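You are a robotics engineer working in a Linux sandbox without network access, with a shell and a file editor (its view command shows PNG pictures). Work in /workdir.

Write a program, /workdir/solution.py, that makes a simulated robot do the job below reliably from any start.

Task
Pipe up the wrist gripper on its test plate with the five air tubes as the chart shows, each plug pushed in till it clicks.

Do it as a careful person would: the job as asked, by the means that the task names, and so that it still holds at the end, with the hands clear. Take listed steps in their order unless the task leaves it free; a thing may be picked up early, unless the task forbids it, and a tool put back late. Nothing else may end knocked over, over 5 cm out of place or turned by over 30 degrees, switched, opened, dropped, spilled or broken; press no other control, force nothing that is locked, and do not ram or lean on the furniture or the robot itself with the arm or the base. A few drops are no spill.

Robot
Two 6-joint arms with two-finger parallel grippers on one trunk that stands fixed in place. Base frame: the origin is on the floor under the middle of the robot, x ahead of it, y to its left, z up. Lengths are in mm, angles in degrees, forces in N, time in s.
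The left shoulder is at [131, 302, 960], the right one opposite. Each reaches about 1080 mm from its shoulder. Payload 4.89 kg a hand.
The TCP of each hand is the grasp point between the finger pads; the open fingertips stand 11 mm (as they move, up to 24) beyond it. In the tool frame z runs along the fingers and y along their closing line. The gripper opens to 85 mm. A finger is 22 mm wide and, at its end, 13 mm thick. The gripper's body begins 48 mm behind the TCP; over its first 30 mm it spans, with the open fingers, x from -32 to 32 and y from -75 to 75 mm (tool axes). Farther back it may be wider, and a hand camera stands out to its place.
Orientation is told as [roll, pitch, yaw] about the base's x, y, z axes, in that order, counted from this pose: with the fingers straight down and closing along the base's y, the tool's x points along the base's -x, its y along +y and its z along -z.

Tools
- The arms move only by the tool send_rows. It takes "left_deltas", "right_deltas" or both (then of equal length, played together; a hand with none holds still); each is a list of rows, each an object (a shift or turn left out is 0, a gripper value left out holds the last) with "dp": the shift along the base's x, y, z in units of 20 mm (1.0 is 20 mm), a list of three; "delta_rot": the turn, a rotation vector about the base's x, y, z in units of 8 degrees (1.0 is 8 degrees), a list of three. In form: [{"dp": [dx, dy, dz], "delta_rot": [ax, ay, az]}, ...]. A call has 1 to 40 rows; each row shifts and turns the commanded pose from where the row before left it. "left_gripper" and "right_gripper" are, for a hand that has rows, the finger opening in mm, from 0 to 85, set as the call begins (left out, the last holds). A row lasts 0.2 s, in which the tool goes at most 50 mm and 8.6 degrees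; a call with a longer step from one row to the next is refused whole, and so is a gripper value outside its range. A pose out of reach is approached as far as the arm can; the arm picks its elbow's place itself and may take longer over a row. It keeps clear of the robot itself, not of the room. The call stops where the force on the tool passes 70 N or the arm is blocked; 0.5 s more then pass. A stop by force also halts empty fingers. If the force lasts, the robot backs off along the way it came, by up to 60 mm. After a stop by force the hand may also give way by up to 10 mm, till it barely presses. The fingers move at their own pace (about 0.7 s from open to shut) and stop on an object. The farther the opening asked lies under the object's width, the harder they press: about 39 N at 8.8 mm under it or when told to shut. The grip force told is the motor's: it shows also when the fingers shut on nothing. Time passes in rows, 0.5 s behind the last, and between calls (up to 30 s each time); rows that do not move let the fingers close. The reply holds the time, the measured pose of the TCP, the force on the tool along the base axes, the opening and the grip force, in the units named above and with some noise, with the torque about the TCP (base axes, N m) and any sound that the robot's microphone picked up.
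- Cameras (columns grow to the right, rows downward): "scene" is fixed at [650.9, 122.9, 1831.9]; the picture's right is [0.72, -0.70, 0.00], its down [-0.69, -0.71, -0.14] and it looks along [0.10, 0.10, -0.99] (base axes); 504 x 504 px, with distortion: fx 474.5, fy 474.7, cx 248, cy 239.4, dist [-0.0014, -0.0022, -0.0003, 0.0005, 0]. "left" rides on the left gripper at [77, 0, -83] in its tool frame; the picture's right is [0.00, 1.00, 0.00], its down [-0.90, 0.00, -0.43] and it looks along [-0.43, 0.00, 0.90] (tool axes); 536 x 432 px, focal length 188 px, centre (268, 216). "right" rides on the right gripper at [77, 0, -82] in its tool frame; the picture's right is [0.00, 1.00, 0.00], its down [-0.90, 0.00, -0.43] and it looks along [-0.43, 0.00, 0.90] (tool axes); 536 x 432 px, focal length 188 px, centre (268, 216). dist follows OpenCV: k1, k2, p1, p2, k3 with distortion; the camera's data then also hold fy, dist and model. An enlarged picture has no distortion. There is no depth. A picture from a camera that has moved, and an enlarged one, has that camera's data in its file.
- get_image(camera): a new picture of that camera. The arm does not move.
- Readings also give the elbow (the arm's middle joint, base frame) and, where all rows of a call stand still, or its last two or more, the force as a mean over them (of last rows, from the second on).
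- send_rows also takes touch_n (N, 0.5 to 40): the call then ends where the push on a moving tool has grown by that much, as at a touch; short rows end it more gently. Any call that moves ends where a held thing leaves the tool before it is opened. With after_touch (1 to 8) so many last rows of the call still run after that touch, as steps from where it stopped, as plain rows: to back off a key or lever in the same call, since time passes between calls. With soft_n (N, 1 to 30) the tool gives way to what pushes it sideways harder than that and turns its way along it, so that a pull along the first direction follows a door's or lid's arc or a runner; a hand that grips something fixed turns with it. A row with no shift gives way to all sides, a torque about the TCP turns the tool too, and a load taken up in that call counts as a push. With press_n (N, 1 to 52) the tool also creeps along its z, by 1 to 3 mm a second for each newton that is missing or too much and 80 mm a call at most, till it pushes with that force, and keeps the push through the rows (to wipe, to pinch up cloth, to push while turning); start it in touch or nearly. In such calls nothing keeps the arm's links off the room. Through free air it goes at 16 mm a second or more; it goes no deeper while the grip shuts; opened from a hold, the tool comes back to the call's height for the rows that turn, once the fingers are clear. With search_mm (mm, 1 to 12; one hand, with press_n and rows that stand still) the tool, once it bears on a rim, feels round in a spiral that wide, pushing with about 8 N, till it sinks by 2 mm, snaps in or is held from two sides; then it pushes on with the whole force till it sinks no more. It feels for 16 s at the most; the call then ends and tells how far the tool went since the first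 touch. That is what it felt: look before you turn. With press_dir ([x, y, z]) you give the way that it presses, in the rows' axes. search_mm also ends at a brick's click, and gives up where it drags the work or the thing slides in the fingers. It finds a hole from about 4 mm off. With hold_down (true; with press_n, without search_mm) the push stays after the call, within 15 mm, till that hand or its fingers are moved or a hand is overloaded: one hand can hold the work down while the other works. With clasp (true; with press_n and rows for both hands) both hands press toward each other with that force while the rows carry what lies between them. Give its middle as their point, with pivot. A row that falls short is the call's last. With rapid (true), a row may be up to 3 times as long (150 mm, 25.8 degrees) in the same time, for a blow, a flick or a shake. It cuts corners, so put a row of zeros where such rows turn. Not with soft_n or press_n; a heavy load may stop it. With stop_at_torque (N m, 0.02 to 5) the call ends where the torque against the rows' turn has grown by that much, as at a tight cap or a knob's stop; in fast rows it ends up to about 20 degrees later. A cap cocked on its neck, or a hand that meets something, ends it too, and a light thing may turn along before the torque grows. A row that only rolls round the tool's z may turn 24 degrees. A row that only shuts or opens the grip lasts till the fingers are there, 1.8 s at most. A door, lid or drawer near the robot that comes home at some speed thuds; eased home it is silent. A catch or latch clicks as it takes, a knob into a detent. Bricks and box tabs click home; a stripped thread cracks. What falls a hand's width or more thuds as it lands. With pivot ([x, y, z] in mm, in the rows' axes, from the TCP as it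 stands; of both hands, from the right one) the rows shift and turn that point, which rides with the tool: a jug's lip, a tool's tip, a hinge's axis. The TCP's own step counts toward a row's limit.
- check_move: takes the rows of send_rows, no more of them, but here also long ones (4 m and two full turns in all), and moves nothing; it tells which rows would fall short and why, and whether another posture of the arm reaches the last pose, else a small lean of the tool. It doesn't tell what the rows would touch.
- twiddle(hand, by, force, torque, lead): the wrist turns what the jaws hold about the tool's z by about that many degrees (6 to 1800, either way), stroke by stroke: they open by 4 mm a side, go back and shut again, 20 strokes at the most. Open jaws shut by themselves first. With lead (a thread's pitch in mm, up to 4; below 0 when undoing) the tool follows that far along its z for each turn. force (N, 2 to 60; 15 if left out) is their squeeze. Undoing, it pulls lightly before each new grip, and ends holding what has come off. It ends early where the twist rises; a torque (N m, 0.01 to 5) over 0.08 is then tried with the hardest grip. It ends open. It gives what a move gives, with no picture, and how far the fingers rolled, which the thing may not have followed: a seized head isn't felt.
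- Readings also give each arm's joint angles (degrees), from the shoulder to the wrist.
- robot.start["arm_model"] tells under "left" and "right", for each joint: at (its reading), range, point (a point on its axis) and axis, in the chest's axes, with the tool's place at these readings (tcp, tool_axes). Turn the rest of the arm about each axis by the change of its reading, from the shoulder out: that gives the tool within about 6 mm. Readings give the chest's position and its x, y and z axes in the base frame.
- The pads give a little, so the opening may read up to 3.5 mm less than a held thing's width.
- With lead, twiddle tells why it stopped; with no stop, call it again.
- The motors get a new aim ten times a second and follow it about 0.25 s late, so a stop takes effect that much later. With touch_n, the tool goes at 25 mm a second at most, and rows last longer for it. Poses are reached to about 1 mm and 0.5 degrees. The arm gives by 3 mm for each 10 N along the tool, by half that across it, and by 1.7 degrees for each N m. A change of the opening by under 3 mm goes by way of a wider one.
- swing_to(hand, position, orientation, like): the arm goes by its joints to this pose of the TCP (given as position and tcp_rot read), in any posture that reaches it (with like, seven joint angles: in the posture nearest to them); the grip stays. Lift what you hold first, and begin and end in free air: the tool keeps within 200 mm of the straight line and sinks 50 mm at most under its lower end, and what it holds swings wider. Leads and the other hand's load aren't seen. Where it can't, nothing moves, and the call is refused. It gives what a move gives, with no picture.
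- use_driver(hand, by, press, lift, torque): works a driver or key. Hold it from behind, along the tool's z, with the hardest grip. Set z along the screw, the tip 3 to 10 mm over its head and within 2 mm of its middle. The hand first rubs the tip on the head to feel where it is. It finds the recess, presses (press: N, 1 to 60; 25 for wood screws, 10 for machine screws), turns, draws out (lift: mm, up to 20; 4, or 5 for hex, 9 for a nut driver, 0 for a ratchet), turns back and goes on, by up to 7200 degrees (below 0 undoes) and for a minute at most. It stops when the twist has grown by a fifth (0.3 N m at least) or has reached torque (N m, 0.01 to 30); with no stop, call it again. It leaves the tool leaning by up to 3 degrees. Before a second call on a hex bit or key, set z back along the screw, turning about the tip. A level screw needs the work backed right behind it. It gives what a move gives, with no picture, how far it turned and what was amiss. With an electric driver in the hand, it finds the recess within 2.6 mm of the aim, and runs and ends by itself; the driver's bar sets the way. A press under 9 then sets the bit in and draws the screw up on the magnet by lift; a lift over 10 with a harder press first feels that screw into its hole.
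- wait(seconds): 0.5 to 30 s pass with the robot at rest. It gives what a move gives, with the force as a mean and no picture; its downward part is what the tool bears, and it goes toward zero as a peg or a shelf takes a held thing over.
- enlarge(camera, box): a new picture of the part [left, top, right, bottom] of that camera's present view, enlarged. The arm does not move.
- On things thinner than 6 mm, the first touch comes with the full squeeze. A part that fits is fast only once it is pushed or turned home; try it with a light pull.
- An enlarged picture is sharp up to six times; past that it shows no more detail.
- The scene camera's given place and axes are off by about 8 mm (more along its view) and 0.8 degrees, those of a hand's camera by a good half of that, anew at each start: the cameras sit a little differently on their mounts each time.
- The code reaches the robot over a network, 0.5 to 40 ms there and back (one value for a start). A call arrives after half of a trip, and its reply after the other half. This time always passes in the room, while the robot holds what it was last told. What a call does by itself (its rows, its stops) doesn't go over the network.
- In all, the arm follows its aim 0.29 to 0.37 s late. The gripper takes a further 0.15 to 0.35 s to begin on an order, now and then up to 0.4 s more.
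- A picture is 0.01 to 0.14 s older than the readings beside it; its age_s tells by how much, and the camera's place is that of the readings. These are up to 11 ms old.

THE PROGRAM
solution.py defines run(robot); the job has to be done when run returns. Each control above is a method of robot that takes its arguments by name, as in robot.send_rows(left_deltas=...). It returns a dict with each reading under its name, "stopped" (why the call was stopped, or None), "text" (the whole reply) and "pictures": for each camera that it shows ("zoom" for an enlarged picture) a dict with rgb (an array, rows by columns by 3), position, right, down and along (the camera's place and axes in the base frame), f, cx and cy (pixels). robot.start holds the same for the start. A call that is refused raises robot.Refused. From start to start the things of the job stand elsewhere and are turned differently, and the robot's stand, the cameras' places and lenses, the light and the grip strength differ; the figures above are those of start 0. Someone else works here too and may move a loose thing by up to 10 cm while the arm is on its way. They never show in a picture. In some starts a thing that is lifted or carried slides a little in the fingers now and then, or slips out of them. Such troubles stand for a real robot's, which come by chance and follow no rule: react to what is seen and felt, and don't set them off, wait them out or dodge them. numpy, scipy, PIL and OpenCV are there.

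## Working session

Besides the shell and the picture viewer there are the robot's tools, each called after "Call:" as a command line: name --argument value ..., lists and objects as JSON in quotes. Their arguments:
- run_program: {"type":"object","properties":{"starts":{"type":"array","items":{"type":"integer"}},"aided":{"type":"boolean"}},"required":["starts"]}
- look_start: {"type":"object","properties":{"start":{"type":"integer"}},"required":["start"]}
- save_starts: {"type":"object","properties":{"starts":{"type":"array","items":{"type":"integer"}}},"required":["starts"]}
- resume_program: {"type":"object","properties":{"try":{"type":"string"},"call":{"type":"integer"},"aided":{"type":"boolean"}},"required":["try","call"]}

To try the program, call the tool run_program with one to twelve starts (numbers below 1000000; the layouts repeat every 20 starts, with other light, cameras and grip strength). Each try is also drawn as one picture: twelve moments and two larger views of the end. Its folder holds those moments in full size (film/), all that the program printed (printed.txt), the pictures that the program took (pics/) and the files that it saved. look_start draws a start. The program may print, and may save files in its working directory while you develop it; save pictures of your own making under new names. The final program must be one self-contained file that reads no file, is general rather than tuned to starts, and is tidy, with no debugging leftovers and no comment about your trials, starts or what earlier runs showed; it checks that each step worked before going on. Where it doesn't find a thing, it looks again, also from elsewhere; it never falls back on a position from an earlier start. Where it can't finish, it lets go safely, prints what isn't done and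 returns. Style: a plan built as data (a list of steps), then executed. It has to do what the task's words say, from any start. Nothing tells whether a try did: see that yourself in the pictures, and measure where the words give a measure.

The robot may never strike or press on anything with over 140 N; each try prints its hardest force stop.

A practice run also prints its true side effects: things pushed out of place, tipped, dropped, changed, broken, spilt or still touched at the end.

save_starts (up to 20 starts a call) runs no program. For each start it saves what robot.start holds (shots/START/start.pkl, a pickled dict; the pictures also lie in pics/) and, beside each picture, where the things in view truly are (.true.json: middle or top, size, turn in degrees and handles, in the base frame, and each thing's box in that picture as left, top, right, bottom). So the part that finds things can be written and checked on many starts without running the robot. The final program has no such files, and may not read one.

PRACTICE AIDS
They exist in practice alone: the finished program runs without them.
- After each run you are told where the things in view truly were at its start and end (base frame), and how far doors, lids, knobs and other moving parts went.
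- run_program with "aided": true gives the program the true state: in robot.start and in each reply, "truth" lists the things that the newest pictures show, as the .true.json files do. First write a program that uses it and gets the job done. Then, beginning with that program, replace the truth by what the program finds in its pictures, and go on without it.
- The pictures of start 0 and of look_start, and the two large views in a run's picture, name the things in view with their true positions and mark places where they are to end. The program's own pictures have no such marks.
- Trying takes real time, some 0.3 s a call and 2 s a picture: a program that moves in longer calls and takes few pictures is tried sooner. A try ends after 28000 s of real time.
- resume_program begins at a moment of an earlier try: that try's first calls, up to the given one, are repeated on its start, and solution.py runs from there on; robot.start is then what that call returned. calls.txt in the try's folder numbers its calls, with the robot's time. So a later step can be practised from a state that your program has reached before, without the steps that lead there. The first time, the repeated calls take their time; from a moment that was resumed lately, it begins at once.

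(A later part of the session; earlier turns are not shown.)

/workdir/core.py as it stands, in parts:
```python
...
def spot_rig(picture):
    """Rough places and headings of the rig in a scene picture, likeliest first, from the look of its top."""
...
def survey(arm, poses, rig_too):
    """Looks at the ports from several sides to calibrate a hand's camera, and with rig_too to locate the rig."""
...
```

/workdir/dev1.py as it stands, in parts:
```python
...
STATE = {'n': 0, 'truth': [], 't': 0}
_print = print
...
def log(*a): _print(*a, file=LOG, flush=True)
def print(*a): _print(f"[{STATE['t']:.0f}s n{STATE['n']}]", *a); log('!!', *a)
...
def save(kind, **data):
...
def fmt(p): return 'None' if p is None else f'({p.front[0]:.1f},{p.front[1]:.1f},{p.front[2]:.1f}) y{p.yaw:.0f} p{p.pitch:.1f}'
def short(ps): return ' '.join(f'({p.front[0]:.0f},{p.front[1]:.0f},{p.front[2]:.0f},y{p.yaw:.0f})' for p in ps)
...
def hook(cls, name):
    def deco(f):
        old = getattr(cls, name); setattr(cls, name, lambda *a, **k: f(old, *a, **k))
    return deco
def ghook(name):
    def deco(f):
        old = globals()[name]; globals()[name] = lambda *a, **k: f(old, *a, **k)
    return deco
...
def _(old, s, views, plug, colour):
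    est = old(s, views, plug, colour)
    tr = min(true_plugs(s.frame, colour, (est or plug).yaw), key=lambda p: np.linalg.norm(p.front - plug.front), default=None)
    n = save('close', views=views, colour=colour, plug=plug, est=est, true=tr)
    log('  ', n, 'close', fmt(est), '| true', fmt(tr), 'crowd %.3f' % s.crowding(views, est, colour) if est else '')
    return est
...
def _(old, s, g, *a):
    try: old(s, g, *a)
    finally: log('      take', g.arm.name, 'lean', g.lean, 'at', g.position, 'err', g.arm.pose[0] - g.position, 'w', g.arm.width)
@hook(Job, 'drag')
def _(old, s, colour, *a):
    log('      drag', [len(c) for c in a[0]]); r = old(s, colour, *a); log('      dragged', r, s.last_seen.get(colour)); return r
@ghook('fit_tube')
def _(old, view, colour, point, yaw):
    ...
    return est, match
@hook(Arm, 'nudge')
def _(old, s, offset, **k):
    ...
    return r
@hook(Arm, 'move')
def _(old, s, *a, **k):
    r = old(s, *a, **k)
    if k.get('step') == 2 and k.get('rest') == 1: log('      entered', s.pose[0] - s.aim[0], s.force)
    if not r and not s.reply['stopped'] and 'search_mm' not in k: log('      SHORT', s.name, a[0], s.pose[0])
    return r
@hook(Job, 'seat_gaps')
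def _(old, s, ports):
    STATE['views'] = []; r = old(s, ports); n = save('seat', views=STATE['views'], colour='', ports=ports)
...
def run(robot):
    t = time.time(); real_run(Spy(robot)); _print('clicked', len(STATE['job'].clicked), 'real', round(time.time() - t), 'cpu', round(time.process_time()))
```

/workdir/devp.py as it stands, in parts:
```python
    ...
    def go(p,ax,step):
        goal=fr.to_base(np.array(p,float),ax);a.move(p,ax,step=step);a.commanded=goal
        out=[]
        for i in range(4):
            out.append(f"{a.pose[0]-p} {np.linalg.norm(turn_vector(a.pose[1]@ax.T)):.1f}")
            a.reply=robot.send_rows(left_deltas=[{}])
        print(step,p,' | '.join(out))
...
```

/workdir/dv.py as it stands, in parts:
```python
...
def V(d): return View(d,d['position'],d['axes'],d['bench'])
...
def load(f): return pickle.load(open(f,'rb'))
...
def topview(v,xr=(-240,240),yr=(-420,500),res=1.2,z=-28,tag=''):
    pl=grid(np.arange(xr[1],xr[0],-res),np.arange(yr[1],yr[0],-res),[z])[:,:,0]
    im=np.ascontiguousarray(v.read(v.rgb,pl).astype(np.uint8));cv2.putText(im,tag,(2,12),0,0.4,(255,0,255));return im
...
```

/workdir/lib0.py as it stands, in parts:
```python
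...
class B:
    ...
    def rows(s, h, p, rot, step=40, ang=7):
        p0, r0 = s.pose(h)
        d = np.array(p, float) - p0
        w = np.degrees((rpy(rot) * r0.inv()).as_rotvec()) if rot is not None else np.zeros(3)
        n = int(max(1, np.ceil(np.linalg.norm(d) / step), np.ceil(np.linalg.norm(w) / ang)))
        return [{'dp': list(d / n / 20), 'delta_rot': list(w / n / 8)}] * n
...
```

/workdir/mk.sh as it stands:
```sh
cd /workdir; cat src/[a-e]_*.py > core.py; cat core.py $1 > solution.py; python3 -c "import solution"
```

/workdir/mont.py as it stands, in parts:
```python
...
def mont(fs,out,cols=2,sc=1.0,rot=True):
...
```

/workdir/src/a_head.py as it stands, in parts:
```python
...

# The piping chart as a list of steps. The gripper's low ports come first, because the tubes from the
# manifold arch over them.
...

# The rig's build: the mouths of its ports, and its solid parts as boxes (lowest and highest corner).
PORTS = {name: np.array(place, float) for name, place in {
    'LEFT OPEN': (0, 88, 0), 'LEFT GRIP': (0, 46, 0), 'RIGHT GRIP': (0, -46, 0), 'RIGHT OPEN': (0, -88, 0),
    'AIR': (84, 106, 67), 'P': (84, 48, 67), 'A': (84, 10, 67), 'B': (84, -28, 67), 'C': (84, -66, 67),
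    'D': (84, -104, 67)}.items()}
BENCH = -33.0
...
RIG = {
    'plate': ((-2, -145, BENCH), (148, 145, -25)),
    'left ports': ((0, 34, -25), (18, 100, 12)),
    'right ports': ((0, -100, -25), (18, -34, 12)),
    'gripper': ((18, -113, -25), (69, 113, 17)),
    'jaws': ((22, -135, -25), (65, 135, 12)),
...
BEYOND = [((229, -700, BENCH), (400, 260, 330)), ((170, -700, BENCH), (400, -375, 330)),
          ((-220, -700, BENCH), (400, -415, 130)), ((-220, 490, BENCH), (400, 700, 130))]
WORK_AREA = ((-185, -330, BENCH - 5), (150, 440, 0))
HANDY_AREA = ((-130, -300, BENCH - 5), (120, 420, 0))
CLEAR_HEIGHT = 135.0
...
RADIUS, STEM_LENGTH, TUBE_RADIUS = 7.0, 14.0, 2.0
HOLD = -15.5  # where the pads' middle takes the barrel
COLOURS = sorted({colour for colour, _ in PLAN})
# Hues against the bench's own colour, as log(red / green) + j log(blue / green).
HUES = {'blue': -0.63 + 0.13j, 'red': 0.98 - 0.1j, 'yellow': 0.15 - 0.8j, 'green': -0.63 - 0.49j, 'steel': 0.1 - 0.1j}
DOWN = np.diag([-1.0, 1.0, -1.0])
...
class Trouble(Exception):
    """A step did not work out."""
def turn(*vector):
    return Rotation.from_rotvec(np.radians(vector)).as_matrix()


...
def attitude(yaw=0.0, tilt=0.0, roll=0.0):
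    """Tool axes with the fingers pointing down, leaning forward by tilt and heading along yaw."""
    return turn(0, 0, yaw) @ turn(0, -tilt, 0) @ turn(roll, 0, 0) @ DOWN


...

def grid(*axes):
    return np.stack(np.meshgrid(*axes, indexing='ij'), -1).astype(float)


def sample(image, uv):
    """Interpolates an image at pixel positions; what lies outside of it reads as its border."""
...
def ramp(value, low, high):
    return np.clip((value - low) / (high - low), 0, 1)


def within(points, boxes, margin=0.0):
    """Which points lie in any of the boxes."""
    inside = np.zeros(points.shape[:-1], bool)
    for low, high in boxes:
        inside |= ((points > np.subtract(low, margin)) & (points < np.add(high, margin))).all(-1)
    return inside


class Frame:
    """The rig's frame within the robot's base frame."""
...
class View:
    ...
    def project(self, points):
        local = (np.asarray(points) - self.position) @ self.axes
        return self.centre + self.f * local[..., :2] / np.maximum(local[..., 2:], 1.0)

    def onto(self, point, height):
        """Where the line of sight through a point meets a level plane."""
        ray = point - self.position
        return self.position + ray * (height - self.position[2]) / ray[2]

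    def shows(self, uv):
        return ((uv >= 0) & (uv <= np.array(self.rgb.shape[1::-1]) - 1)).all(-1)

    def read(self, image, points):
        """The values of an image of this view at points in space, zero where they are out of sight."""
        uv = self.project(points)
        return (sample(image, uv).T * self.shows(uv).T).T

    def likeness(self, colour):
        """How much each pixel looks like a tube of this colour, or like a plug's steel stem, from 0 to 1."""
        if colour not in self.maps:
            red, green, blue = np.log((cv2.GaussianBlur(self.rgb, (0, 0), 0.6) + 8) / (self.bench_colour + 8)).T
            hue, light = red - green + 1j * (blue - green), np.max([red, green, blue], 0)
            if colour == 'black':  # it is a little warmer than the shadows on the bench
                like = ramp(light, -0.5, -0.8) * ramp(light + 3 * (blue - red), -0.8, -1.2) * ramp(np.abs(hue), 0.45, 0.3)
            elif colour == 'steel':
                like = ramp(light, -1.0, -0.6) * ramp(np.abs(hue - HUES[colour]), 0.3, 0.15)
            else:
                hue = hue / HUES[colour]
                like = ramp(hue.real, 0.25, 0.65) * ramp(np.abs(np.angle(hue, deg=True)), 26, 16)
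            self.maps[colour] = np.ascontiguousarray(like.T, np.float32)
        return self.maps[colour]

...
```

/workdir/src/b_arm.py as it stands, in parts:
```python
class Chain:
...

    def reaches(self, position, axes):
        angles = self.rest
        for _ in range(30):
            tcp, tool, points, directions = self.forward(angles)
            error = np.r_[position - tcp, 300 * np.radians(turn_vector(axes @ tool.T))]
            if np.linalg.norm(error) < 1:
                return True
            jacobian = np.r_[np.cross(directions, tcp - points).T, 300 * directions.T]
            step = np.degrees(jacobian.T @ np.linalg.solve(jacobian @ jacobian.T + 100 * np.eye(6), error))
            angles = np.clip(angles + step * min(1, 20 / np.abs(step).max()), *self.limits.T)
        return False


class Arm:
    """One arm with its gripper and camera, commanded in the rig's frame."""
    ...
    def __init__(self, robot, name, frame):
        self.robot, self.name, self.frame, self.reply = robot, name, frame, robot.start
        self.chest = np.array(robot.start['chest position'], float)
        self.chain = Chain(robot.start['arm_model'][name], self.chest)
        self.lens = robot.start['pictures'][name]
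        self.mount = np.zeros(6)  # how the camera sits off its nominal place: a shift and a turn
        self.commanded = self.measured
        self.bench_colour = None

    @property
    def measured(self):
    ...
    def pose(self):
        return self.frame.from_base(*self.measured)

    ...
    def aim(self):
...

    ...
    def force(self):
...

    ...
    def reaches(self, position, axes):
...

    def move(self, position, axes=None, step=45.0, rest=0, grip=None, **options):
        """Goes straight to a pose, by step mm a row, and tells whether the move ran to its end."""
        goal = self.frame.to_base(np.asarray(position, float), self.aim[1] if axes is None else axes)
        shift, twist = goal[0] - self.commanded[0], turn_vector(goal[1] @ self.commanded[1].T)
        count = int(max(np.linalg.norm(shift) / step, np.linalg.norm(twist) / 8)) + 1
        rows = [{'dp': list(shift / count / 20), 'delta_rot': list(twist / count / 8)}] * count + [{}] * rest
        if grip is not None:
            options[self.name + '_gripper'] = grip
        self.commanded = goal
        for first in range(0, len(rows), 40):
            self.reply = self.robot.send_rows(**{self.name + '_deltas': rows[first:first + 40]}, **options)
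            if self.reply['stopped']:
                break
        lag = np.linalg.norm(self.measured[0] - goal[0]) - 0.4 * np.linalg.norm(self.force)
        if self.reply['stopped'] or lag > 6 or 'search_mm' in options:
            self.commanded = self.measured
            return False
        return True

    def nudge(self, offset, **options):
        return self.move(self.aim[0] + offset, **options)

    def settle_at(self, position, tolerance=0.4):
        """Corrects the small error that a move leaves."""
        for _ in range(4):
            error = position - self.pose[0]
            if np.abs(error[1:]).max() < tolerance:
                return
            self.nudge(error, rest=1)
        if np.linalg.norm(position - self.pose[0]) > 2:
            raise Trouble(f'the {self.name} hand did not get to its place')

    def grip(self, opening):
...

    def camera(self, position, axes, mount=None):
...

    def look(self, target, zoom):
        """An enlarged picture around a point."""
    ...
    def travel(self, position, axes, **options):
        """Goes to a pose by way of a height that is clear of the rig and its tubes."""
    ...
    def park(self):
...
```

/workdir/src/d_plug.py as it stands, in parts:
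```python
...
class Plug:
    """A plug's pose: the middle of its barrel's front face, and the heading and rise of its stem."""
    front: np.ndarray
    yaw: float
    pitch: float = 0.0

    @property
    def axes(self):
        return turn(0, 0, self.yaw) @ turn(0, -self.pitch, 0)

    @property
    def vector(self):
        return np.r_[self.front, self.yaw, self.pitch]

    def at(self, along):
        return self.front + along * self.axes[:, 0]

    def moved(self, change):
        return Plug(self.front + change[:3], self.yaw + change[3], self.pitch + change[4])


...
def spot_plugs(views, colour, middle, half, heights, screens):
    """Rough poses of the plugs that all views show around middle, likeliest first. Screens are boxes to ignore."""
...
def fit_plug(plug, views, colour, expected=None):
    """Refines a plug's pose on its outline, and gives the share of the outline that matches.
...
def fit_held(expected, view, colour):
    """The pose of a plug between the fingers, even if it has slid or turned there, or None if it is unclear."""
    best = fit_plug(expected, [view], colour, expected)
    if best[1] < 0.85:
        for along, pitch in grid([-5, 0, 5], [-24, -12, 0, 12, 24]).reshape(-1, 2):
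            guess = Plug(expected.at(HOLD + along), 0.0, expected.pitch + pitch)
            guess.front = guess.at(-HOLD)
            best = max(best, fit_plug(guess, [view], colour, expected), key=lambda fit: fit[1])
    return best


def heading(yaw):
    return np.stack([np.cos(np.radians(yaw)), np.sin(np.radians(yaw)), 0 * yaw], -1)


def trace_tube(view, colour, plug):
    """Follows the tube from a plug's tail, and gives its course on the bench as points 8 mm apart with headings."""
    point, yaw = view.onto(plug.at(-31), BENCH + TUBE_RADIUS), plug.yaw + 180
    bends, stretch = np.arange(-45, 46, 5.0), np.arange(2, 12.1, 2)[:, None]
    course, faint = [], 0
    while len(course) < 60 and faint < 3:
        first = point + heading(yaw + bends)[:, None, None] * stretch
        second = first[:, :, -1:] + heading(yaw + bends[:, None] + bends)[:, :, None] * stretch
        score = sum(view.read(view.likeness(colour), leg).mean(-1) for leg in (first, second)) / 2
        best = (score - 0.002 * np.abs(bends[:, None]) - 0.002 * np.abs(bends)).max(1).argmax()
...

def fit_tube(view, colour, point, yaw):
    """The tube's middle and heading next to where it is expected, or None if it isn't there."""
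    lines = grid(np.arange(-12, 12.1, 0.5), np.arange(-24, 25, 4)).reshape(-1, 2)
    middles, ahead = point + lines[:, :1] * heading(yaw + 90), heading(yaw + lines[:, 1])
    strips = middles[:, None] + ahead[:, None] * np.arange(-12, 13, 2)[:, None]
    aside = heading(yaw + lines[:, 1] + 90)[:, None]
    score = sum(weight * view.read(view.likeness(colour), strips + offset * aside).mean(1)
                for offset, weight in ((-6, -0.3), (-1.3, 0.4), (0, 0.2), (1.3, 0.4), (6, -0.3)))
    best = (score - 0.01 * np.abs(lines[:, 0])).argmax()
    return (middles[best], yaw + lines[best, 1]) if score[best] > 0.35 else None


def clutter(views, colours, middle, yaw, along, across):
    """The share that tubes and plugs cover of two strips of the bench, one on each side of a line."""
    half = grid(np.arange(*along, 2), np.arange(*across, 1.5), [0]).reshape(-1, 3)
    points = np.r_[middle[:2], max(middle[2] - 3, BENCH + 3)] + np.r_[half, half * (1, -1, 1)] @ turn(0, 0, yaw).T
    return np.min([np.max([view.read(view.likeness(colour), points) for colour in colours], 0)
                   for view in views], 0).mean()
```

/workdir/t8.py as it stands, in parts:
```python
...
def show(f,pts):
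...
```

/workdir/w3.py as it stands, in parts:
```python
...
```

```bash
cd /workdir && cp -r src src_v1 && python3 - <<'E'
s=open('src/a_head.py').read()
a=s.index("# The piping chart"); b=s.index("# The rig's build")
s=s[:a]+'''# The piping chart as a list of steps, in two stages. The gripper's low ports come first, because the
# tubes from the manifold arch over them; then the other ends follow, the uppermost tubes first.
PLAN = [
    [('yellow', 'RIGHT OPEN'), ('red', 'RIGHT GRIP'), ('black', 'LEFT OPEN'), ('green', 'LEFT GRIP')],
    [('green', 'C'), ('black', 'D'), ('red', 'A'), ('yellow', 'B'), ('blue', 'AIR'), ('blue', 'P')],
]
TUBE_LENGTHS = {'blue': 280, 'red': 450, 'yellow': 450, 'green': 450, 'black': 450}
COLOURS = list(TUBE_LENGTHS)

'''+s[b:]
s=s.replace("COLOURS = sorted({colour for colour, _ in PLAN})\n","")
s=s.replace('''def grid(*axes):''','''def heading(yaw):
    return np.stack([np.cos(np.radians(yaw)), np.sin(np.radians(yaw)), np.zeros_like(yaw)], -1)


def bearing(vector):
    return np.degrees(np.arctan2(vector[..., 1], vector[..., 0]))


def wrap(angle, period=360):
    return (angle + period / 2) % period - period / 2


def grid(*axes):''')
s=s.replace('''        """Where the line of sight through a point meets a level plane."""
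        ray = point - self.position
        return self.position + ray * (height - self.position[2]) / ray[2]
''','''        """Where the line of sight through a point meets a level plane."""
        ray = point - self.position
        return self.position + ray * (height - self.position[2]) / ray[..., 2:]
''')
open('src/a_head.py','w').write(s)

s=open('src/b_arm.py').read()
s=s.replace('''        self.bench_colour = None
''','''        self.bench_colour = None
        self.clicks = 0
''')
a=s.index("    @property\n    def heard_click"); b=s.index("    def reaches(self, position, axes):\n        return self.chain")
s=s[:a]+s[b:]
a=s.index("        self.commanded = goal\n"); b=s.index("    def nudge")
s=s[:a]+'''        for first in range(0, len(rows), 40):
            self.reply = self.robot.send_rows(**{self.name + '_deltas': rows[first:first + 40]}, **options)
            text = self.reply['text']
            self.clicks += any('heard' in line and ('snap' in line or 'click' in line) for line in text.splitlines())
            if self.reply['stopped'] or 'out of reach' in text or 'search_mm' in options:
                self.commanded = self.measured
                return False
        self.commanded = goal
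        return True

'''+s[b:]
s=s.replace('''            if np.abs(error[1:]).max() < tolerance:''','''            if (np.abs(error) < tolerance).all():''')
s=s.replace("def settle_at(self, position, tolerance=0.4):","def settle_at(self, position, tolerance):")
open('src/b_arm.py','w').write(s)

s=open('src/d_plug.py').read()
s=s.replace('''"""The pose of a plug between the fingers, even if it has slid or turned there, or None if it is unclear."""''','''"""Like fit_plug, for a plug between the fingers that may have slid or turned there."""''')
a=s.index("def heading(yaw)"); b=s.index("def fit_tube")
s=s[:a]+'''def trace_tube(view, colour, start, yaw):
    """Follows a tube through a view from a point on it, and gives its course as if it lay on the bench."""
    point, like = view.onto(start, BENCH + TUBE_RADIUS), view.likeness(colour)
    like = like - cv2.morphologyEx(like, cv2.MORPH_OPEN, np.ones((17, 17)))  # broad patches are no tubes
    bends, stretch = np.arange(-45, 46, 5.0), np.arange(2, 12.1, 2)[:, None]
    course, faint = [point], 0
    while len(course) < TUBE_LENGTHS[colour] / PACE + 10 and faint < 3:
        first = point + heading(yaw + bends)[:, None, None] * stretch
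        second = first[:, :, -1:] + heading(yaw + bends[:, None] + bends)[:, :, None] * stretch
        score = sum(view.read(like, leg).mean(-1) for leg in (first, second)) / 2
        best = (score - 0.002 * np.abs(bends[:, None]) - 0.002 * np.abs(bends)).max(1).argmax()
        faint = faint + 1 if score[best].max() < 0.3 else 0
        yaw += bends[best]
        point = point + PACE * heading(yaw)
        course.append(point)
    return np.array(course[:len(course) - faint])


def raise_course(course, views, colour):
    """Lifts the points of a course that was traced in one view to the heights at which a second view shows them."""
    heights = np.arange(BENCH + TUBE_RADIUS, 100, 2.0)
    points = views[0].onto(course[:, None], heights[:, None])
    misfit = 0.003 * (heights - heights[0]) - views[1].read(views[1].likeness(colour), points)
    bending = 0.015 * (heights[:, None] - heights) ** 2
    totals = [misfit[0]]
    for row in misfit[1:]:
        totals.append(row + (totals[-1] + bending).min(1))
    levels = [totals[-1].argmin()]
    for total in totals[-2::-1]:
        levels.append((total + bending[levels[-1]]).argmin())
    return points[np.arange(len(course)), levels[::-1]]


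'''+s[b:]
s=s.replace('''"""The tube's middle and heading next to where it is expected, or None if it isn't there."""''','''"""A point on the tube and its heading there, next to where it is expected, or None if it isn't there."""''')
open('src/d_plug.py','w').write(s)
s=open('src/a_head.py').read()
s=s.replace("HOLD = -15.5  # where the pads' middle takes the barrel\n","HOLD = -15.5  # where the pads' middle takes the barrel\nPACE = 8.0  # between the points of a tube's course\n")
open('src/a_head.py','w').write(s)
E
cat > src/e_job.py <<'E'
# Camera poses for the surveys: heading, tilt, spin about the line of sight, distance.
SURVEYS = {
    'left': [(0, 35, 0, 330), (0, 40, 60, 260), (30, 40, 0, 240), (0, 58, 0, 260), (-30, 40, 0, 240),
             (0, 40, -60, 260), (0, 45, 0, 230), (0, 20, 0, 160), (0, 15, 0, 260)],
    'right': [(10, 45, 0, 300), (35, 40, 0, 250), (20, 45, 50, 290), (20, 58, 0, 250), (20, 45, -50, 290)],
}
# Places from which the left camera overlooks the bench; the first two show all of it.
LOOKOUTS = np.array([(-135, 260, 320), (-135, -190, 320), (-110, 380, 360), (-170, -280, 380), (-190, 10, 330)], float)

FINGERTIP, FINGER_HALF_WIDTH = 23.6, 11.0
OPENING, TUBE_OPENING = 26.0, 13.0
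LOW, HIGH = 0.8, 4.7  # the fingertips' clearance over a free bench, and over one on which tubes lie
LOOK_HEIGHT = 85.0
STAND_OFF = 8.0
OVERDRIVE = 8.0  # so far beyond a stop the hand is sent, to push on it with some 25 N


def box_points(low, high):
    return grid(*[np.linspace(a, b, int((b - a) / 9) + 2) for a, b in zip(low, high)]).reshape(-1, 3)


# The hand's bulk in tool axes: fingers, knuckles, links, body, connector and camera.
HAND = np.concatenate([box_points(*box) for box in (
    ((-11, -26, -13), (11, 26, FINGERTIP)), ((-13, -46, -36), (13, 46, -13)), ((-14, -76, -95), (14, 76, -36)),
    ((-38, -40, -160), (38, 40, -50)), ((-57, -25, -120), (-35, 25, -85)), ((62, -22, -117), (97, 22, -84)))])


@dataclass
class Grasp:
    arm: Arm
    position: np.ndarray
    axes: np.ndarray
    lean: float
    slack: float  # how much higher the fingers would still take hold


@dataclass
class Pull:
    """A way to move a tube's loose end: pinch the tube at point, take it to goal and turn it by twist."""
    cost: float
    point: np.ndarray
    yaw: float
    goal: np.ndarray
    twist: float
    plug: Plug  # where the plug should then lie


def is_near(point, others, distance):
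    return any(np.linalg.norm((point - other)[:2]) < distance for other in others)


def other_colours(colour):
    return [other for other in COLOURS if other != colour]


class Job:
    def __init__(self, robot):
        self.robot, self.frame = robot, Frame()
        self.left, self.right = (Arm(robot, name, self.frame) for name in ('left', 'right'))
        self.arms = [self.left]  # those whose cameras are calibrated
        self.entered = {}  # port: the colour of the plug that sticks in it
        self.clicked = set()
        self.last_seen = {}  # colour: place
        self.pinched = []
        self.random = np.random.default_rng(0)

    # Getting one's bearings

    def locate_rig(self):
        picture = self.robot.start['pictures']['scene']
        for attempt in range(4):
            places = spot_rig(picture)
            self.frame.origin, yaw = places[min(max(attempt - 1, 0), len(places) - 1)]
            self.frame.axes = turn(0, 0, yaw)
            self.right.park()
            try:
                self.left.mount = np.zeros(6)
                return survey(self.left, SURVEYS['left'], rig_too=True)
            except Trouble as trouble:
                print(f'Looking for the rig again: {trouble}.')
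                self.left.park()
                picture = self.robot.get_image(camera='scene')['pictures']['scene']
        raise Trouble('the rig was not found')

    def calibrate_right(self):
        self.left.park()
        try:
            survey(self.right, SURVEYS['right'], rig_too=False)
            self.arms.append(self.right)
        except Trouble as trouble:
            print(f'Going on with one hand: {trouble}.')
        self.right.park()

    def ports_of(self, colour):
        return [port for port, other in self.entered.items() if other == colour]

    def plugged_boxes(self, colour=None):
        return [(PORTS[port] - (32, 7, 7), PORTS[port] + (0, 7, 7))
                for port in (self.ports_of(colour) if colour else self.entered)]

    def is_clear(self, position, axes):
        return not within(position + HAND @ axes.T, [*RIG.values(), *BEYOND, *self.plugged_boxes()], 3.0).any()

    # Finding plugs

    def overlook(self, lookout, middle=None):
        axes = attitude(tilt=8)
        self.left.travel(lookout - axes @ Arm.CAMERA_PLACE, axes, rest=1, grip=85)
        return self.left.look(np.array([lookout[0] + 120, lookout[1] if middle is None else middle, BENCH]), 1.5)

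    def loose_plugs(self, view, colour):
        screens = [*RIG.values(), *BEYOND, *self.plugged_boxes(colour)]
        plugs = spot_plugs([view], colour, (0, view.position[1]), (240, 330), [BENCH + RADIUS], screens)
        return [plug for plug in plugs if len(trace_tube(view, colour, plug.at(-31), plug.yaw + 180)) > 4]

    def search(self, colour, phantoms):
        """Overlooks the bench from one place after another until it sees loose plugs of a colour."""
        side = self.last_seen.get(colour, self.left.aim[0])[1]
        for lookout in sorted(LOOKOUTS[:2], key=lambda place: abs(place[1] - side)) + list(LOOKOUTS[2:]):
            view = self.overlook(lookout)
            plugs = [plug for plug in self.loose_plugs(view, colour) if not is_near(plug.front, phantoms, 15)]
            if plugs:
                self.last_seen[colour] = plugs[0].front
                break
        return plugs, view

    def close_views(self, plug, axes):
        """Two views of a plug from close above it, the second from where the hand goes down."""
        arm, above = self.left, plug.at(HOLD) + (0, 0, LOOK_HEIGHT + 18)
        aside = sorted((above + 100 * side * axes[:, 1] + (0, 0, 25) for side in (1, -1)),
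                       key=lambda place: abs(abs(place[1]) - 250))
        aside = [place for place in aside if self.is_clear(place, axes) and arm.reaches(place, axes)]
        arm.travel(aside[0] if aside else above + axes @ (70, 0, -30), axes, rest=1, grip=OPENING)
        first = arm.look(plug.at(HOLD), 2.5)
        arm.move(above, rest=1)
        return [first, arm.look(plug.at(HOLD), 2.5)]

    def measure(self, views, plug, colour):
        """The exact pose of the plug that was spotted, or None if there is none."""
        heights = BENCH + RADIUS + np.arange(0, 43, 6)
        guesses = spot_plugs(views, colour, plug.at(HOLD)[:2], (55, 55), heights, self.plugged_boxes(colour))
        for guess in sorted(guesses, key=lambda guess: np.linalg.norm(guess.front - plug.front)):
            fitted, match = fit_plug(guess, views, colour)
            sighted = views[-1].onto(fitted.at(HOLD), BENCH + RADIUS)
            if match > 0.55 and np.linalg.norm(sighted - plug.at(HOLD)) < 45 and fitted.at(HOLD)[2] > BENCH + 2:
                if fitted.at(HOLD)[2] < BENCH + RADIUS + 1 and abs(fitted.pitch) < 5:
                    return Plug(sighted - HOLD * heading(fitted.yaw), fitted.yaw)
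                return fitted
        return None

    # Taking hold

    def barrel_grasp(self, plug, clearance=LOW, leans=(0, 8, 15)):
        """The most upright way for the left hand to take a plug by its barrel, or None."""
        for lean in leans:
            tilt = np.radians(plug.pitch + lean)
            axes = attitude(plug.yaw, plug.pitch + lean)
            room = max(plug.at(HOLD)[2] - BENCH, RADIUS) - clearance - FINGER_HALF_WIDTH * abs(np.sin(tilt))
            depth = min(room / np.cos(tilt), 6.1)  # how far the fingertips reach past the plug's axis
            position = plug.at(HOLD) + (depth - FINGERTIP) * axes[:, 2]
            if depth > 0.5 and self.is_clear(position, axes) and self.left.reaches(position + LOOK_HEIGHT * Z, axes):
                return Grasp(self.left, position, axes, lean, depth - 1.3)
        return None

    def tube_grasp(self, arm, point, yaw):
        """A way to pinch a tube, or None."""
        for lean in (0, 7):
            axes = attitude(wrap(yaw, 180), lean)
            height = max(BENCH + 0.5 + 0.12 * lean, point[2] - 12)
            position = np.r_[point[:2], height] - FINGERTIP * axes[:, 2]
            if self.is_clear(position, axes) and arm.reaches(position + LOOK_HEIGHT * Z, axes):
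                return Grasp(arm, position, axes, lean, point[2] - height)
        return None

    def take(self, grasp, opening, widths):
        """Goes down by feel, shuts the fingers, and checks by their gap that they hold the right thing."""
        arm, hover = grasp.arm, grasp.position + 18 * Z
        arm.move(hover + 30 * Z, grasp.axes, grip=opening)
        arm.move(hover, step=15, rest=1)
        arm.settle_at(hover, 1.0)
        arm.nudge(-16.5 * Z, step=5, rest=2, touch_n=8)
        for _ in range(4):
            error = grasp.position - arm.pose[0]
            if arm.force[2] > 4 or abs(error[2]) < 0.4:
                break
            arm.nudge(np.clip(error, -2, 2), rest=2)
        if arm.pose[0][2] - grasp.position[2] > max(grasp.slack, 0.6):
            arm.nudge(-3 * Z, step=1, rest=1, grip=opening + 40)  # this sweeps it aside
            raise Trouble('the fingers met something on the way down')
        if arm.force[2] > 4:
            arm.nudge((0.3 * arm.force[2] + 0.4) * Z)
        if not widths[0] < arm.grip(0) < widths[1]:
            raise Trouble(f'the fingers shut to {arm.width} mm')

    def let_go(self, arm, opening=OPENING):
        if arm.width < opening - 2:
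            arm.grip(opening)
        if arm.aim[0][2] < CLEAR_HEIGHT:
            arm.move([*arm.aim[0][:2], CLEAR_HEIGHT], step=30)

    def pick(self, spotted, colour):
        """Takes a plug by its barrel and gives its pose, or None if a closer look shows no plug there."""
        views = self.close_views(spotted, self.barrel_grasp(spotted).axes)
        plug = self.measure(views, spotted, colour)
        if plug:
            crowded = clutter(views, COLOURS, plug.at(HOLD), plug.yaw, (-12, 13), (10, 28)) > 0.025
            grasp = (crowded and self.barrel_grasp(plug, HIGH)) or self.barrel_grasp(plug)
            if not grasp:
                raise Trouble('the hand does not get at the plug')
            self.take(grasp, OPENING, (11, 15.4))
        return plug

    # Freeing plugs that can't be taken where they lie

    def courses(self, colour, plugs, view):
        """A tube's courses in space, each from a loose end on, and the two views that show them."""
        courses = [trace_tube(view, colour, plug.at(-31), plug.yaw + 180) for plug in plugs] or [
            trace_tube(view, colour, PORTS[port] - 40 * X, 180.0)[-5::-1] for port in self.ports_of(colour)]
        courses = [course for course in courses if len(course) > 5]
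        if not courses:
            return [], [view]
        side = courses[0][:20, 1].mean()
        views = [view, self.overlook(view.position - 130 * np.sign(view.position[1]) * Y, side)]
        return [raise_course(course, views, colour) for course in courses], views

    def pulls(self, colour, course, views):
        """Draws ways to take a tube's loose end to a free place, and rates them."""
        yaws = bearing(np.gradient(course, axis=0))
        end, obstacles = course[0] - 31 * heading(yaws[0]), [RIG['plate'], *self.plugged_boxes()]
        for index in range(1, min(len(course) - 1, 22)):
            point, free = course[index], np.linalg.norm((course[index] - end)[:2])
            if abs(wrap(yaws[index] - yaws[0])) > 70:
                return
            crowding = clutter(views, COLOURS, point, yaws[index], (-14, 15), (6, 22))
            along, leash = bearing(point - end), 0.75 * (TUBE_LENGTHS[colour] - PACE * index)
            for swerve, distance, swing in self.random.uniform((-100, 40, -60), (100, 230, 60), (60, 3)):
                goal = np.r_[(point + distance * heading(along + swerve))[:2], BENCH + TUBE_RADIUS]
                trailing = wrap(bearing(goal - end) - along)
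                twist = swing if free < 80 else trailing  # a short end turns with the hand, a long one trails
                plug = Plug(goal - free * heading(along + twist) + 5 * Z, wrap(along + twist + 180))
                if not (within(goal, [WORK_AREA]) and within(plug.front, [HANDY_AREA])) or any(
                        np.linalg.norm(goal - anchor) > max(leash, np.linalg.norm(point - anchor))
                        for anchor in (PORTS[port] - 30 * X for port in self.ports_of(colour))):
                    continue
                tracks = np.r_[np.linspace(point, goal, 10), np.linspace(end, plug.at(15), 10)]
                cost = (1500 * crowding + 0.4 * abs(swerve) + 0.1 * distance + 0.3 * abs(twist - trailing) - 2 * index
                        + 1000 * clutter(views[:1], other_colours(colour), plug.front, plug.yaw, (-34, 20), (0, 34))
                        + 25 * within(tracks, obstacles, 14).sum() + 150 * within(plug.at(HOLD), obstacles, 45)
                        + 0.4 * abs(plug.front[0] + 10) + 150 * is_near(point, self.pinched, 20))
                yield Pull(cost, point, yaws[index], goal, twist, plug)

    def choose_pull(self, pulls):
        """The best of the pulls that a hand can make, and its grasp."""
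        for pull in sorted(pulls, key=lambda pull: pull.cost):
            grasps = [grasp for arm in self.arms for grasp in [self.tube_grasp(arm, pull.point, pull.yaw)] if grasp]
            for grasp in sorted(grasps, key=lambda grasp: grasp.lean):
                way = [(grasp.position + 15 * Z + share * (pull.goal - pull.point) * (1, 1, share == 1),
                        turn(0, 0, share * pull.twist) @ grasp.axes) for share in (0.25, 0.5, 0.75, 1)]
                if (all(self.is_clear(*pose) for pose in way) and self.barrel_grasp(pull.plug, leans=(0, 8))
                        and grasp.arm.reaches(pull.goal + CLEAR_HEIGHT * Z, way[-1][1])):
                    return pull, grasp
        return None, None

    def drag(self, colour, plugs, view):
        """Pinches a tube and pulls its loose end to a free place. Tells whether it found a way."""
        courses, views = self.courses(colour, plugs, view)
        pull, grasp = self.choose_pull([pull for course in courses for pull in self.pulls(colour, course, views)])
        if not pull:
            return False
        self.pinched.append(pull.point)
        arm, axes = grasp.arm, turn(0, 0, pull.twist) @ grasp.axes
        if arm is self.right:
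            self.left.park()
        try:
            arm.travel(grasp.position + LOOK_HEIGHT * Z, grasp.axes, rest=1, grip=TUBE_OPENING)
            found = fit_tube(arm.look(pull.point, 2.5), colour, pull.point, pull.yaw)
            grasp = found and self.tube_grasp(arm, *found)
            if not grasp:
                raise Trouble('the tube is no longer there')
            self.take(grasp, TUBE_OPENING, (0.8, 5.5))
            arm.nudge(15 * Z)
            if arm.move(np.r_[pull.goal[:2], arm.aim[0][2]], axes, step=15, touch_n=12):
                arm.move(pull.goal + (FINGERTIP + 4) * Z, step=10, touch_n=5)
            self.last_seen[colour] = pull.plug.front
        finally:
            self.let_go(arm, TUBE_OPENING)
            if arm is self.right:
                arm.park()
        return True

    def fetch(self, colour):
        """Ends with a plug of this colour in the left hand, and gives its pose as it was taken."""
        phantoms, cramped = [], []
        for _ in range(6):
            plugs, view = self.search(colour, phantoms)
            options = [(grasp.lean + 300 * clutter([view], other_colours(colour), plug.front, plug.yaw, (-30, 14), (0, 28))
                        + 0.02 * abs(plug.front[1]), plug) for plug in plugs for grasp in [self.barrel_grasp(plug)]
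                       if grasp and sum(is_near(plug.front, [place], 20) for place in cramped) < 2]
            try:
                if options:
                    spotted = min(options, key=lambda option: option[0])[1]
                    cramped.append(spotted.front)
                    plug = self.pick(spotted, colour)
                    if plug:
                        return plug
                    phantoms.append(spotted.front)
                elif self.drag(colour, plugs, view):
                    phantoms, cramped = [], []
                elif plugs:
                    phantoms += [plug.front for plug in plugs]
                else:
                    break
            except Trouble as trouble:
                print(f'Taking the {colour} tube: {trouble}.')
                self.let_go(self.left)
        raise Trouble(f'no {colour} plug could be taken')

    # Plugging in

    def carry(self, position, axes=None, step=25, **options):
        arrived = self.left.move(position, axes, step=step, **options)
        if self.left.width < 10:
            raise Trouble('the plug slipped out of the fingers')
        if not arrived:
            raise Trouble('the hand was stopped on its way')

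    @staticmethod
    def hand_pose(held, tip):
        """The hand's pose that lays a held plug level along the ports, its stem's tip at a point."""
        return tip - turn(0, held.pitch, 0) @ held.at(STEM_LENGTH), attitude(tilt=-held.pitch)

    def bring(self, held, port):
        """Carries a plug round the rig to the front of a port."""
        position, axes = self.hand_pose(held, PORTS[port] - STAND_OFF * X)
        here = self.left.pose[0]
        height = position[2] + 25
        self.carry(here + 45 * Z, step=15)
        self.carry((min(here[0], -65), here[1], max(height, here[2] + 45)), axes)
        self.carry((-65, position[1], height))
        self.carry(position + 25 * Z)
        self.carry(position, step=5, touch_n=12)

    def check_hold(self, held, colour):
        """Measures how the plug sits between the fingers now (hand axes: forward, left, up)."""
        arm = self.left
        view = arm.look(arm.pose[0] + arm.pose[1] @ DOWN @ held.at(-6), 6)
        view.position, view.axes = arm.camera(np.zeros(3), DOWN)
        fitted, match = fit_held(held, view, colour)
        if match < 0.5 or not -24 < fitted.pitch < 14:
            raise Trouble('the plug has slid too far in the fingers')
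        return Plug(fitted.front * (1, 0, 1), 0.0, fitted.pitch)

    def enter(self, held, colour, port):
        """Lines the plug up with a port and puts its stem in. Gives the hand's place at which the stem entered."""
        arm, mouth = self.left, PORTS[port]
        for attempt in range(3):
            for _ in range(3):
                held, before = self.check_hold(held, colour), held
                position, axes = self.hand_pose(held, mouth)
                if not arm.reaches(position + 25 * X, axes):
                    raise Trouble('the plug has turned too far in the fingers')
                if np.linalg.norm(held.at(STEM_LENGTH) - before.at(STEM_LENGTH)) < 3:
                    break
                self.carry(position - STAND_OFF * X, axes, step=5)
            self.carry(position - 4 * X, axes, step=5, rest=1)
            arm.settle_at(position - 4 * X, (1.0, 0.4, 0.4))
            self.carry(arm.aim[0] + 8 * X, step=2, rest=2)
            if attempt and arm.force[0] < -9:
                arm.nudge(-5 * X, step=2)
                arm.nudge(0 * X, rest=4, press_n=4, press_dir=list(self.frame.axes[:, 0]), search_mm=5)
                arm.move(arm.aim[0] + (arm.aim[1] - axes) @ DOWN @ held.at(STEM_LENGTH), axes, rest=2)
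            if (arm.pose[0] - position)[0] > 1.5 and arm.force[0] > -9:
                return position
            self.carry(arm.aim[0] + (position[0] - STAND_OFF - arm.aim[0][0]) * X, step=3)
            self.carry(position - STAND_OFF * X, axes)
        raise Trouble('the stem did not find the bore')

    def push(self, port, depth):
        """Pushes along the port till the hand is sent to depth, listens for the click, and lets go."""
        arm, clicks = self.left, self.left.clicks
        arm.nudge((depth - arm.pose[0][0]) * X, step=2, rest=2)
        arm.nudge((0.15 * arm.force[0] - 0.5) * X, step=3)
        if arm.clicks > clicks:
            self.clicked.add(port)
        self.let_go(arm)

    def lay_down(self, side):
        """Lays what the left hand holds on the bench beside the rig."""
        arm, axes = self.left, attitude(50 * side)
        spot = np.array([-60, 200 * side, BENCH + FINGERTIP + 3])
        if arm.aim[0][0] > spot[0]:
            arm.nudge(np.array([-5, 0, 25]), step=10)
            arm.move((spot[0], *arm.aim[0][1:]), step=25)
        arm.move(np.r_[spot[:2], max(arm.aim[0][2], spot[2] + 35)], axes, step=25)
        arm.move(spot + 25 * Z)
        arm.move(spot, step=5, touch_n=5)

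    def seat_gaps(self, ports):
        """How far the barrels in these ports stand off their mouths; None for one that doesn't show."""
        middle = np.mean([PORTS[port] for port in ports], 0) - 15 * X
        views = []
        for side in (1, -1):
            self.left.travel(middle + (-10, 50 * side, 120), DOWN, rest=1, grip=85)
            views.append(self.left.look(middle, 2.5 if len(ports) == 1 else 1.5))
        gaps = {}
        for port in ports:
            fits = [fit_plug(Plug(PORTS[port] - gap * X, 0.0), views, self.entered[port]) for gap in (0, 8)]
            plug, match = max(fits, key=lambda fit: fit[1])
            offset = PORTS[port] - plug.front
            gaps[port] = offset[0] if match > 0.35 and np.linalg.norm(offset[1:]) < 4 else None
        return gaps

    def press_home(self, port):
        """Pushes a plug that sticks in its port home by its tail, with the fingers nearly shut round the tube."""
        arm, gap = self.left, self.seat_gaps([port])[port]
        if gap is None or gap > STEM_LENGTH:
            del self.entered[port]
            raise Trouble('the plug is not in its port')
        home = PORTS[port] + (-29.2 - FINGER_HALF_WIDTH, 0, 17.5)
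        start = home - (gap + 4) * X
        arm.travel(start + 30 * Z, DOWN, grip=20)
        arm.move(start, step=5, touch_n=10)
        arm.settle_at(start, 0.7)
        arm.grip(9)
        self.push(port, home[0] + OVERDRIVE)
        if port not in self.clicked:
            gap = self.seat_gaps([port])[port]
            if gap is None or gap > 1.5:
                raise Trouble('the plug did not click')
            self.clicked.add(port)

    def connect(self, colour, port):
        if port not in self.entered:
            plug = self.fetch(colour)
            position, axes = self.left.pose
            forward, _, up = (axes @ DOWN).T @ plug.axes[:, 0]
            held = Plug((axes @ DOWN).T @ (plug.front - position) * (1, 0, 1), 0.0, np.degrees(np.arctan2(up, forward)))
            try:
                self.bring(held, port)
                position = self.enter(held, colour, port)
            except Trouble:
                if self.left.width > 1.5:
                    self.lay_down(np.sign(plug.front[1]))
                raise
            self.entered[port] = colour
            self.push(port, position[0] + STEM_LENGTH + OVERDRIVE)
        if port not in self.clicked:
            self.press_home(port)

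    def inspect(self):
        """Looks over all plugs, and strikes off those that are no longer home."""
        for height in sorted({PORTS[port][2] for port in self.clicked}):
            gaps = self.seat_gaps([port for port in PORTS if port in self.clicked and PORTS[port][2] == height])
            for port in [port for port, gap in gaps.items() if gap is None or gap > 3]:
                gap = self.seat_gaps([port])[port]
                if gap is None or gap > 3:
                    self.clicked.remove(port)

    # The whole job

    def open_steps(self, steps):
        return [(colour, port) for colour, port in steps if port not in self.clicked]

    def execute(self, steps):
        """Does the steps in order; one that fails is tried again after the others."""
        for _ in range(4):
            failed = set()
            for colour, port in self.open_steps(steps):
                try:
                    if colour not in failed:
                        self.connect(colour, port)
                except (Trouble, self.robot.Refused) as trouble:
                    print(f'The {colour} tube to {port}: {trouble}.')
                    failed.add(colour)
                    self.let_go(self.left)

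    def finish(self):
        for arm in (self.right, self.left):
            self.let_go(arm)
            arm.park()


def run(robot):
    job, steps = Job(robot), [step for stage in PLAN for step in stage]
    try:
        job.locate_rig()
        job.calibrate_right()
        for stage in PLAN:
            job.execute(stage)
        job.inspect()
        job.execute(steps)
    except (Trouble, robot.Refused) as trouble:
        print(f'Stopping: {trouble}.')
    finally:
        job.finish()
    for colour, port in job.open_steps(steps):
        print(f'Not done: the {colour} tube to {port}.')
E
python3 - <<'E'
s=open('/workdir/dev1.py').read()
s=s.replace("""fmt(tr), 'crowd %.3f' % s.crowding(views, est, colour) if est else '')""","""fmt(tr), 'crowd %.3f' % clutter(views, COLOURS, est.at(HOLD), est.yaw, (-12, 13), (10, 28)) if est else '')""")
a=s.index("@hook(Job, 'drag')");b=s.index("@ghook('fit_tube')")
s=s[:a]+'''@hook(Job, 'courses')
def _(old, s, colour, plugs, view):
    r = old(s, colour, plugs, view); n = save('course', views=r[1], colour=colour, plugs=plugs, courses=r[0])
    log('  ', n, 'courses', [(len(c), round(c[:, 2].max())) for c in r[0]]); return r
@hook(Job, 'choose_pull')
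def _(old, s, pulls):
    p, g = old(s, pulls)
    log('      pull', len(pulls), p and f'{g.arm.name} cost {p.cost:.0f} {p.point} -> {p.goal[:2]} twist {p.twist:.0f} plug {short([p.plug])}'); return p, g
'''+s[b:]
a=s.index("@hook(Arm, 'nudge')");b=s.index("@hook(Job, 'seat_gaps')")
s=s[:a]+'''@hook(Arm, 'move')
def _(old, s, *a, **k):
    before = s.pose[0]; r = old(s, *a, **k)
    if k.get('step') == 2 and k.get('rest') == 2: log('      push by %.1f to' % (s.pose[0] - before)[0], s.pose[0], 'F', s.force, 'clicks', s.clicks)
    if 'search_mm' in k: print('search', s.pose[0], s.force)
    if 'out of reach' in s.reply['text']: print('REACH', s.name, a[0], s.pose[0])
    return r
'''+s[b:]
s=s.replace("'w', g.arm.width)","'w', g.arm.width, 'slack %.1f' % g.slack)")
s=s.replace("_print('clicked', len(STATE['job'].clicked),","_print('clicked', len(STATE['job'].clicked), 'heard', STATE['job'].left.clicks,")
open('/workdir/dev1.py','w').write(s)
E
cd /workdir; sh mk.sh dev1.py; rm -f log.txt
cat > w4.py <<'E'
from dv import *
import time
class Fake: pass
r=Fake();r.start=load('shots/0/start.pkl');job=Job(r);job.frame.origin=np.array([816,180,773.]);job.arms.append(job.right)
ims=[]
for run,n,n2 in (('20',8,8),('20',15,15),('20',76,76),('23',14,14),('23',33,33),('23',97,97)):
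    d=load(glob.glob(f'runs/012_start{run}/{n:03d}_*')[0]);v=V(d['view']);col=d['colour'];job.entered=d['entered'];y=v.position[1];t=time.time()
    im=topview(v,yr=(y-320,y+320),z=-31);px=lambda p:(int((y+320-p[1])/1.2),int((240-p[0])/1.2))
    pl=job.loose_plugs(v,col);t1=time.time();pulls=[]
    for p in pl:
        c=trace_tube(v,col,p.at(-31),p.yaw+180);c=raise_course(c,[v,v],col)
        for q in c: cv2.circle(im,px(q),1,(255,0,255))
        pulls+=list(job.pulls(col,c,[v,v]))
    t2=time.time();p,g=job.choose_pull(pulls)
    if p:
        cv2.arrowedLine(im,px(p.point),px(p.goal),(255,255,255));cv2.line(im,px(p.plug.front),px(p.plug.at(-30)),(255,128,0),3)
    print(col,len(pl),len(pulls),p and round(p.cost),g and g.arm.name,round(t1-t,1),round(t2-t1,1),round(time.time()-t2,1));ims.append(im)
mont(ims,'v/a.png',3,1,rot=False)
E
python3 w4.py
```

```text
black 2 745 -3 right 0.8 1.6 0.0
black 0 0 None None 0.6 0.0 0.0
green 1 697 129 left 0.7 2.0 0.3
black 2 365 -2 right 0.9 1.1 0.1
yellow 1 549 180 left 0.9 1.6 0.1
blue 1 356 None None 0.9 1.2 5.9
```

View /workdir/v/a.png

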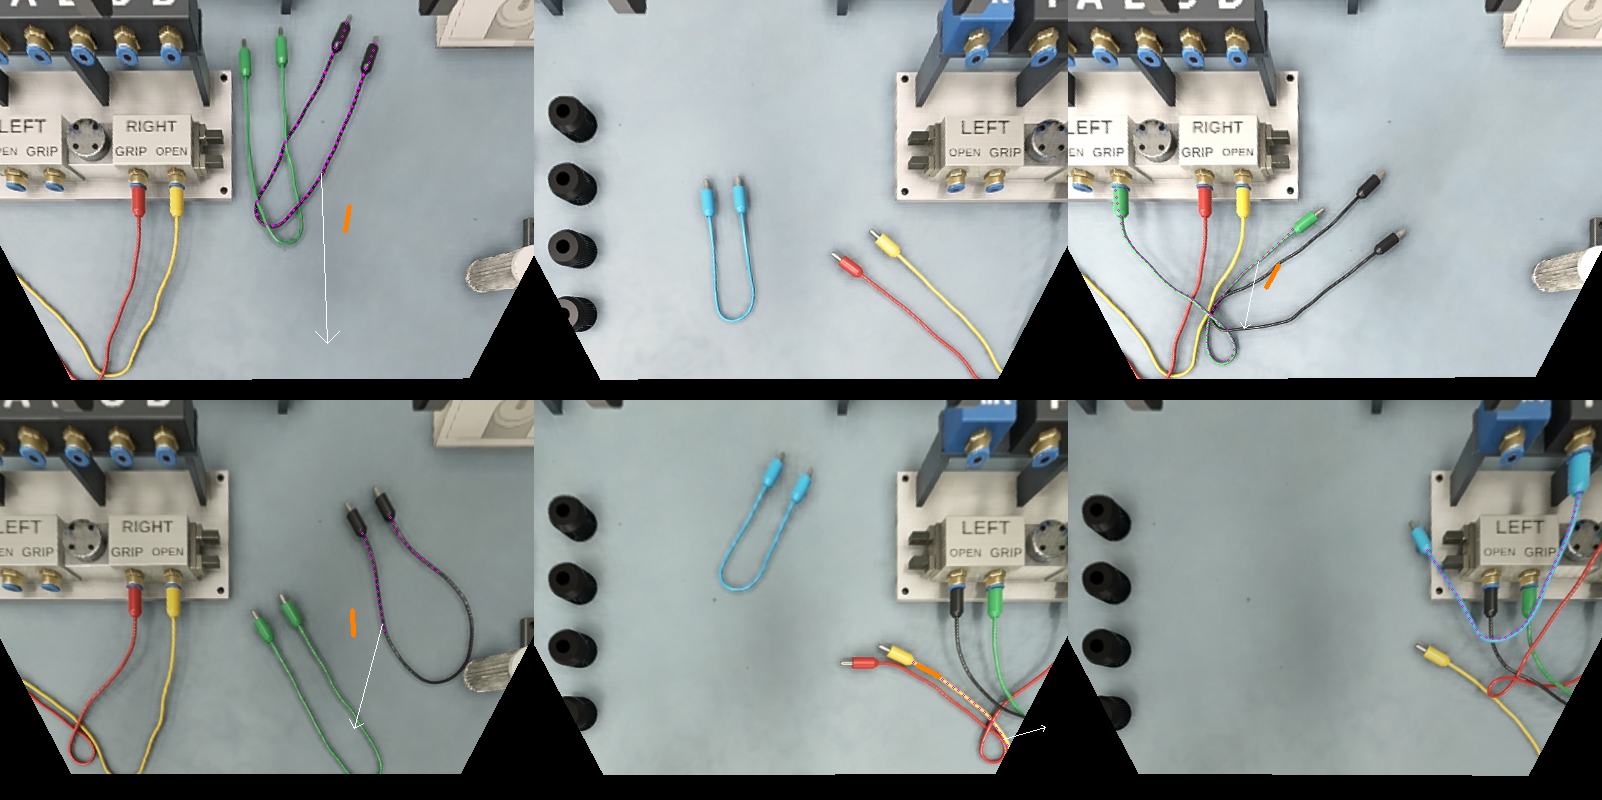

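```bash
cd /workdir && python3 - <<'E'
s=open('src/a_head.py').read()
s=s.replace("""                like = ramp(light, -0.5, -0.8) * ramp(light + 3 * (blue - red), -0.8, -1.2) * ramp(np.abs(hue), 0.45, 0.3)
""","""                dark = light + 3 * (blue - red)
                thin = cv2.morphologyEx(dark, cv2.MORPH_BLACKHAT, np.ones((9, 9)))  # blur makes thin things paler
                like = ramp(light, -0.35, -0.65) * ramp(dark - 0.6 * thin, -0.8, -1.2) * ramp(np.abs(hue), 0.45, 0.3)
""")
s=s.replace('''    def read(self, image, points):
        """The values of an image of this view at points in space, zero where they are out of sight."""
        uv = self.project(points)
        return (sample(image, uv).T * self.shows(uv).T).T
''','''    def read(self, image, points, unseen=0.0):
        """The values of an image of this view at points in space."""
        uv = self.project(points)
        return np.where(self.shows(uv).T, sample(image, uv).T, unseen).T
''')
open('src/a_head.py','w').write(s)
s=open('src/d_plug.py').read()
s=s.replace("np.max([view.read(view.likeness(colour), points) for colour in colours], 0)","np.max([view.read(view.likeness(colour), points, 0.3) for colour in colours], 0)")
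open('src/d_plug.py','w').write(s)
E
sh mk.sh dev1.py; rm -f log.txt; python3 w3.py | cut -c1-200; python3 w4.py; python3 - <<'E'
from dv import *
ims=[]
for run,n in (('20',8),('20',76),('23',14),('23',23),('23',33),('23',27)):
    v=V(load(glob.glob(f'runs/012_start{run}/{n:03d}_*')[0])['view']);print(v.likeness('black').dtype,v.read(v.likeness('black'),np.zeros((3,3))).dtype)
    ims.append(np.uint8(np.dstack([v.likeness('black')]*3)*255))
mont(ims,'v/b.png',3,1)
E
```

```text
runs/011_start20/011_close.pkl true None [('(179.2,-312.0,-28.2) y-19 p-2.1', np.float64(0.6)), ('(203.3,-279.0,-27.6) y-24 p-3.4', np.float64(0.63)), ('(179.0,-311.9,-28.1) y-19 p-2.6', np.float64(0.
runs/011_start20/013_close.pkl true None [('(-67.4,-392.4,-26.5) y-94 p-2.2', np.float64(0.86))]
runs/012_start20/011_close.pkl true (4.0,-310.6,-25.8) y-28 p0.0 [('(3.9,-311.1,-27.0) y-28 p-1.0', np.float64(0.96))]
runs/012_start20/013_close.pkl true (78.4,-253.1,-25.8) y-18 p0.0 [('(78.8,-253.3,-26.9) y-18 p-1.8', np.float64(0.94))]
runs/012_start23/017_close.pkl true (2.1,-283.8,-26.0) y16 p0.0 [('(2.6,-284.0,-27.2) y15 p-3.7', np.float64(0.91)), ('(36.7,-335.6,-27.4) y8 p-2.4', np.float64(0.67))]
runs/012_start23/024_close.pkl true (-83.6,-161.8,-25.8) y-75 p1.0 [('(-83.0,-162.4,-27.7) y-73 p-2.7', np.float64(0.79))]
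runs/012_start23/028_close.pkl true (-54.7,-106.3,-26.0) y-51 p0.0 [('(-54.4,-106.8,-27.8) y-50 p-2.7', np.float64(0.7))]
runs/012_start23/018_held.pkl (15.8,-0.3,-18.6) y0 p-1.5 (15.7,0.2,-18.0) y-0 p-3.1 0.89
runs/012_start23/029_held.pkl (16.2,0.1,-23.1) y0 p-12.9 (16.2,0.2,-23.5) y-0 p-12.9 0.87
black 2 735 -3 right 1.0 2.3 0.1
black 0 0 None None 0.6 0.0 0.0
green 1 697 201 left 0.7 1.4 0.2
black 2 485 -6 right 0.9 1.8 0.1
yellow 1 568 223 left 0.9 1.7 0.1
blue 1 337 None None 0.9 1.3 4.9
float32 float32
float32 float32
float32 float32
float32 float32
float32 float32
float32 float32
```

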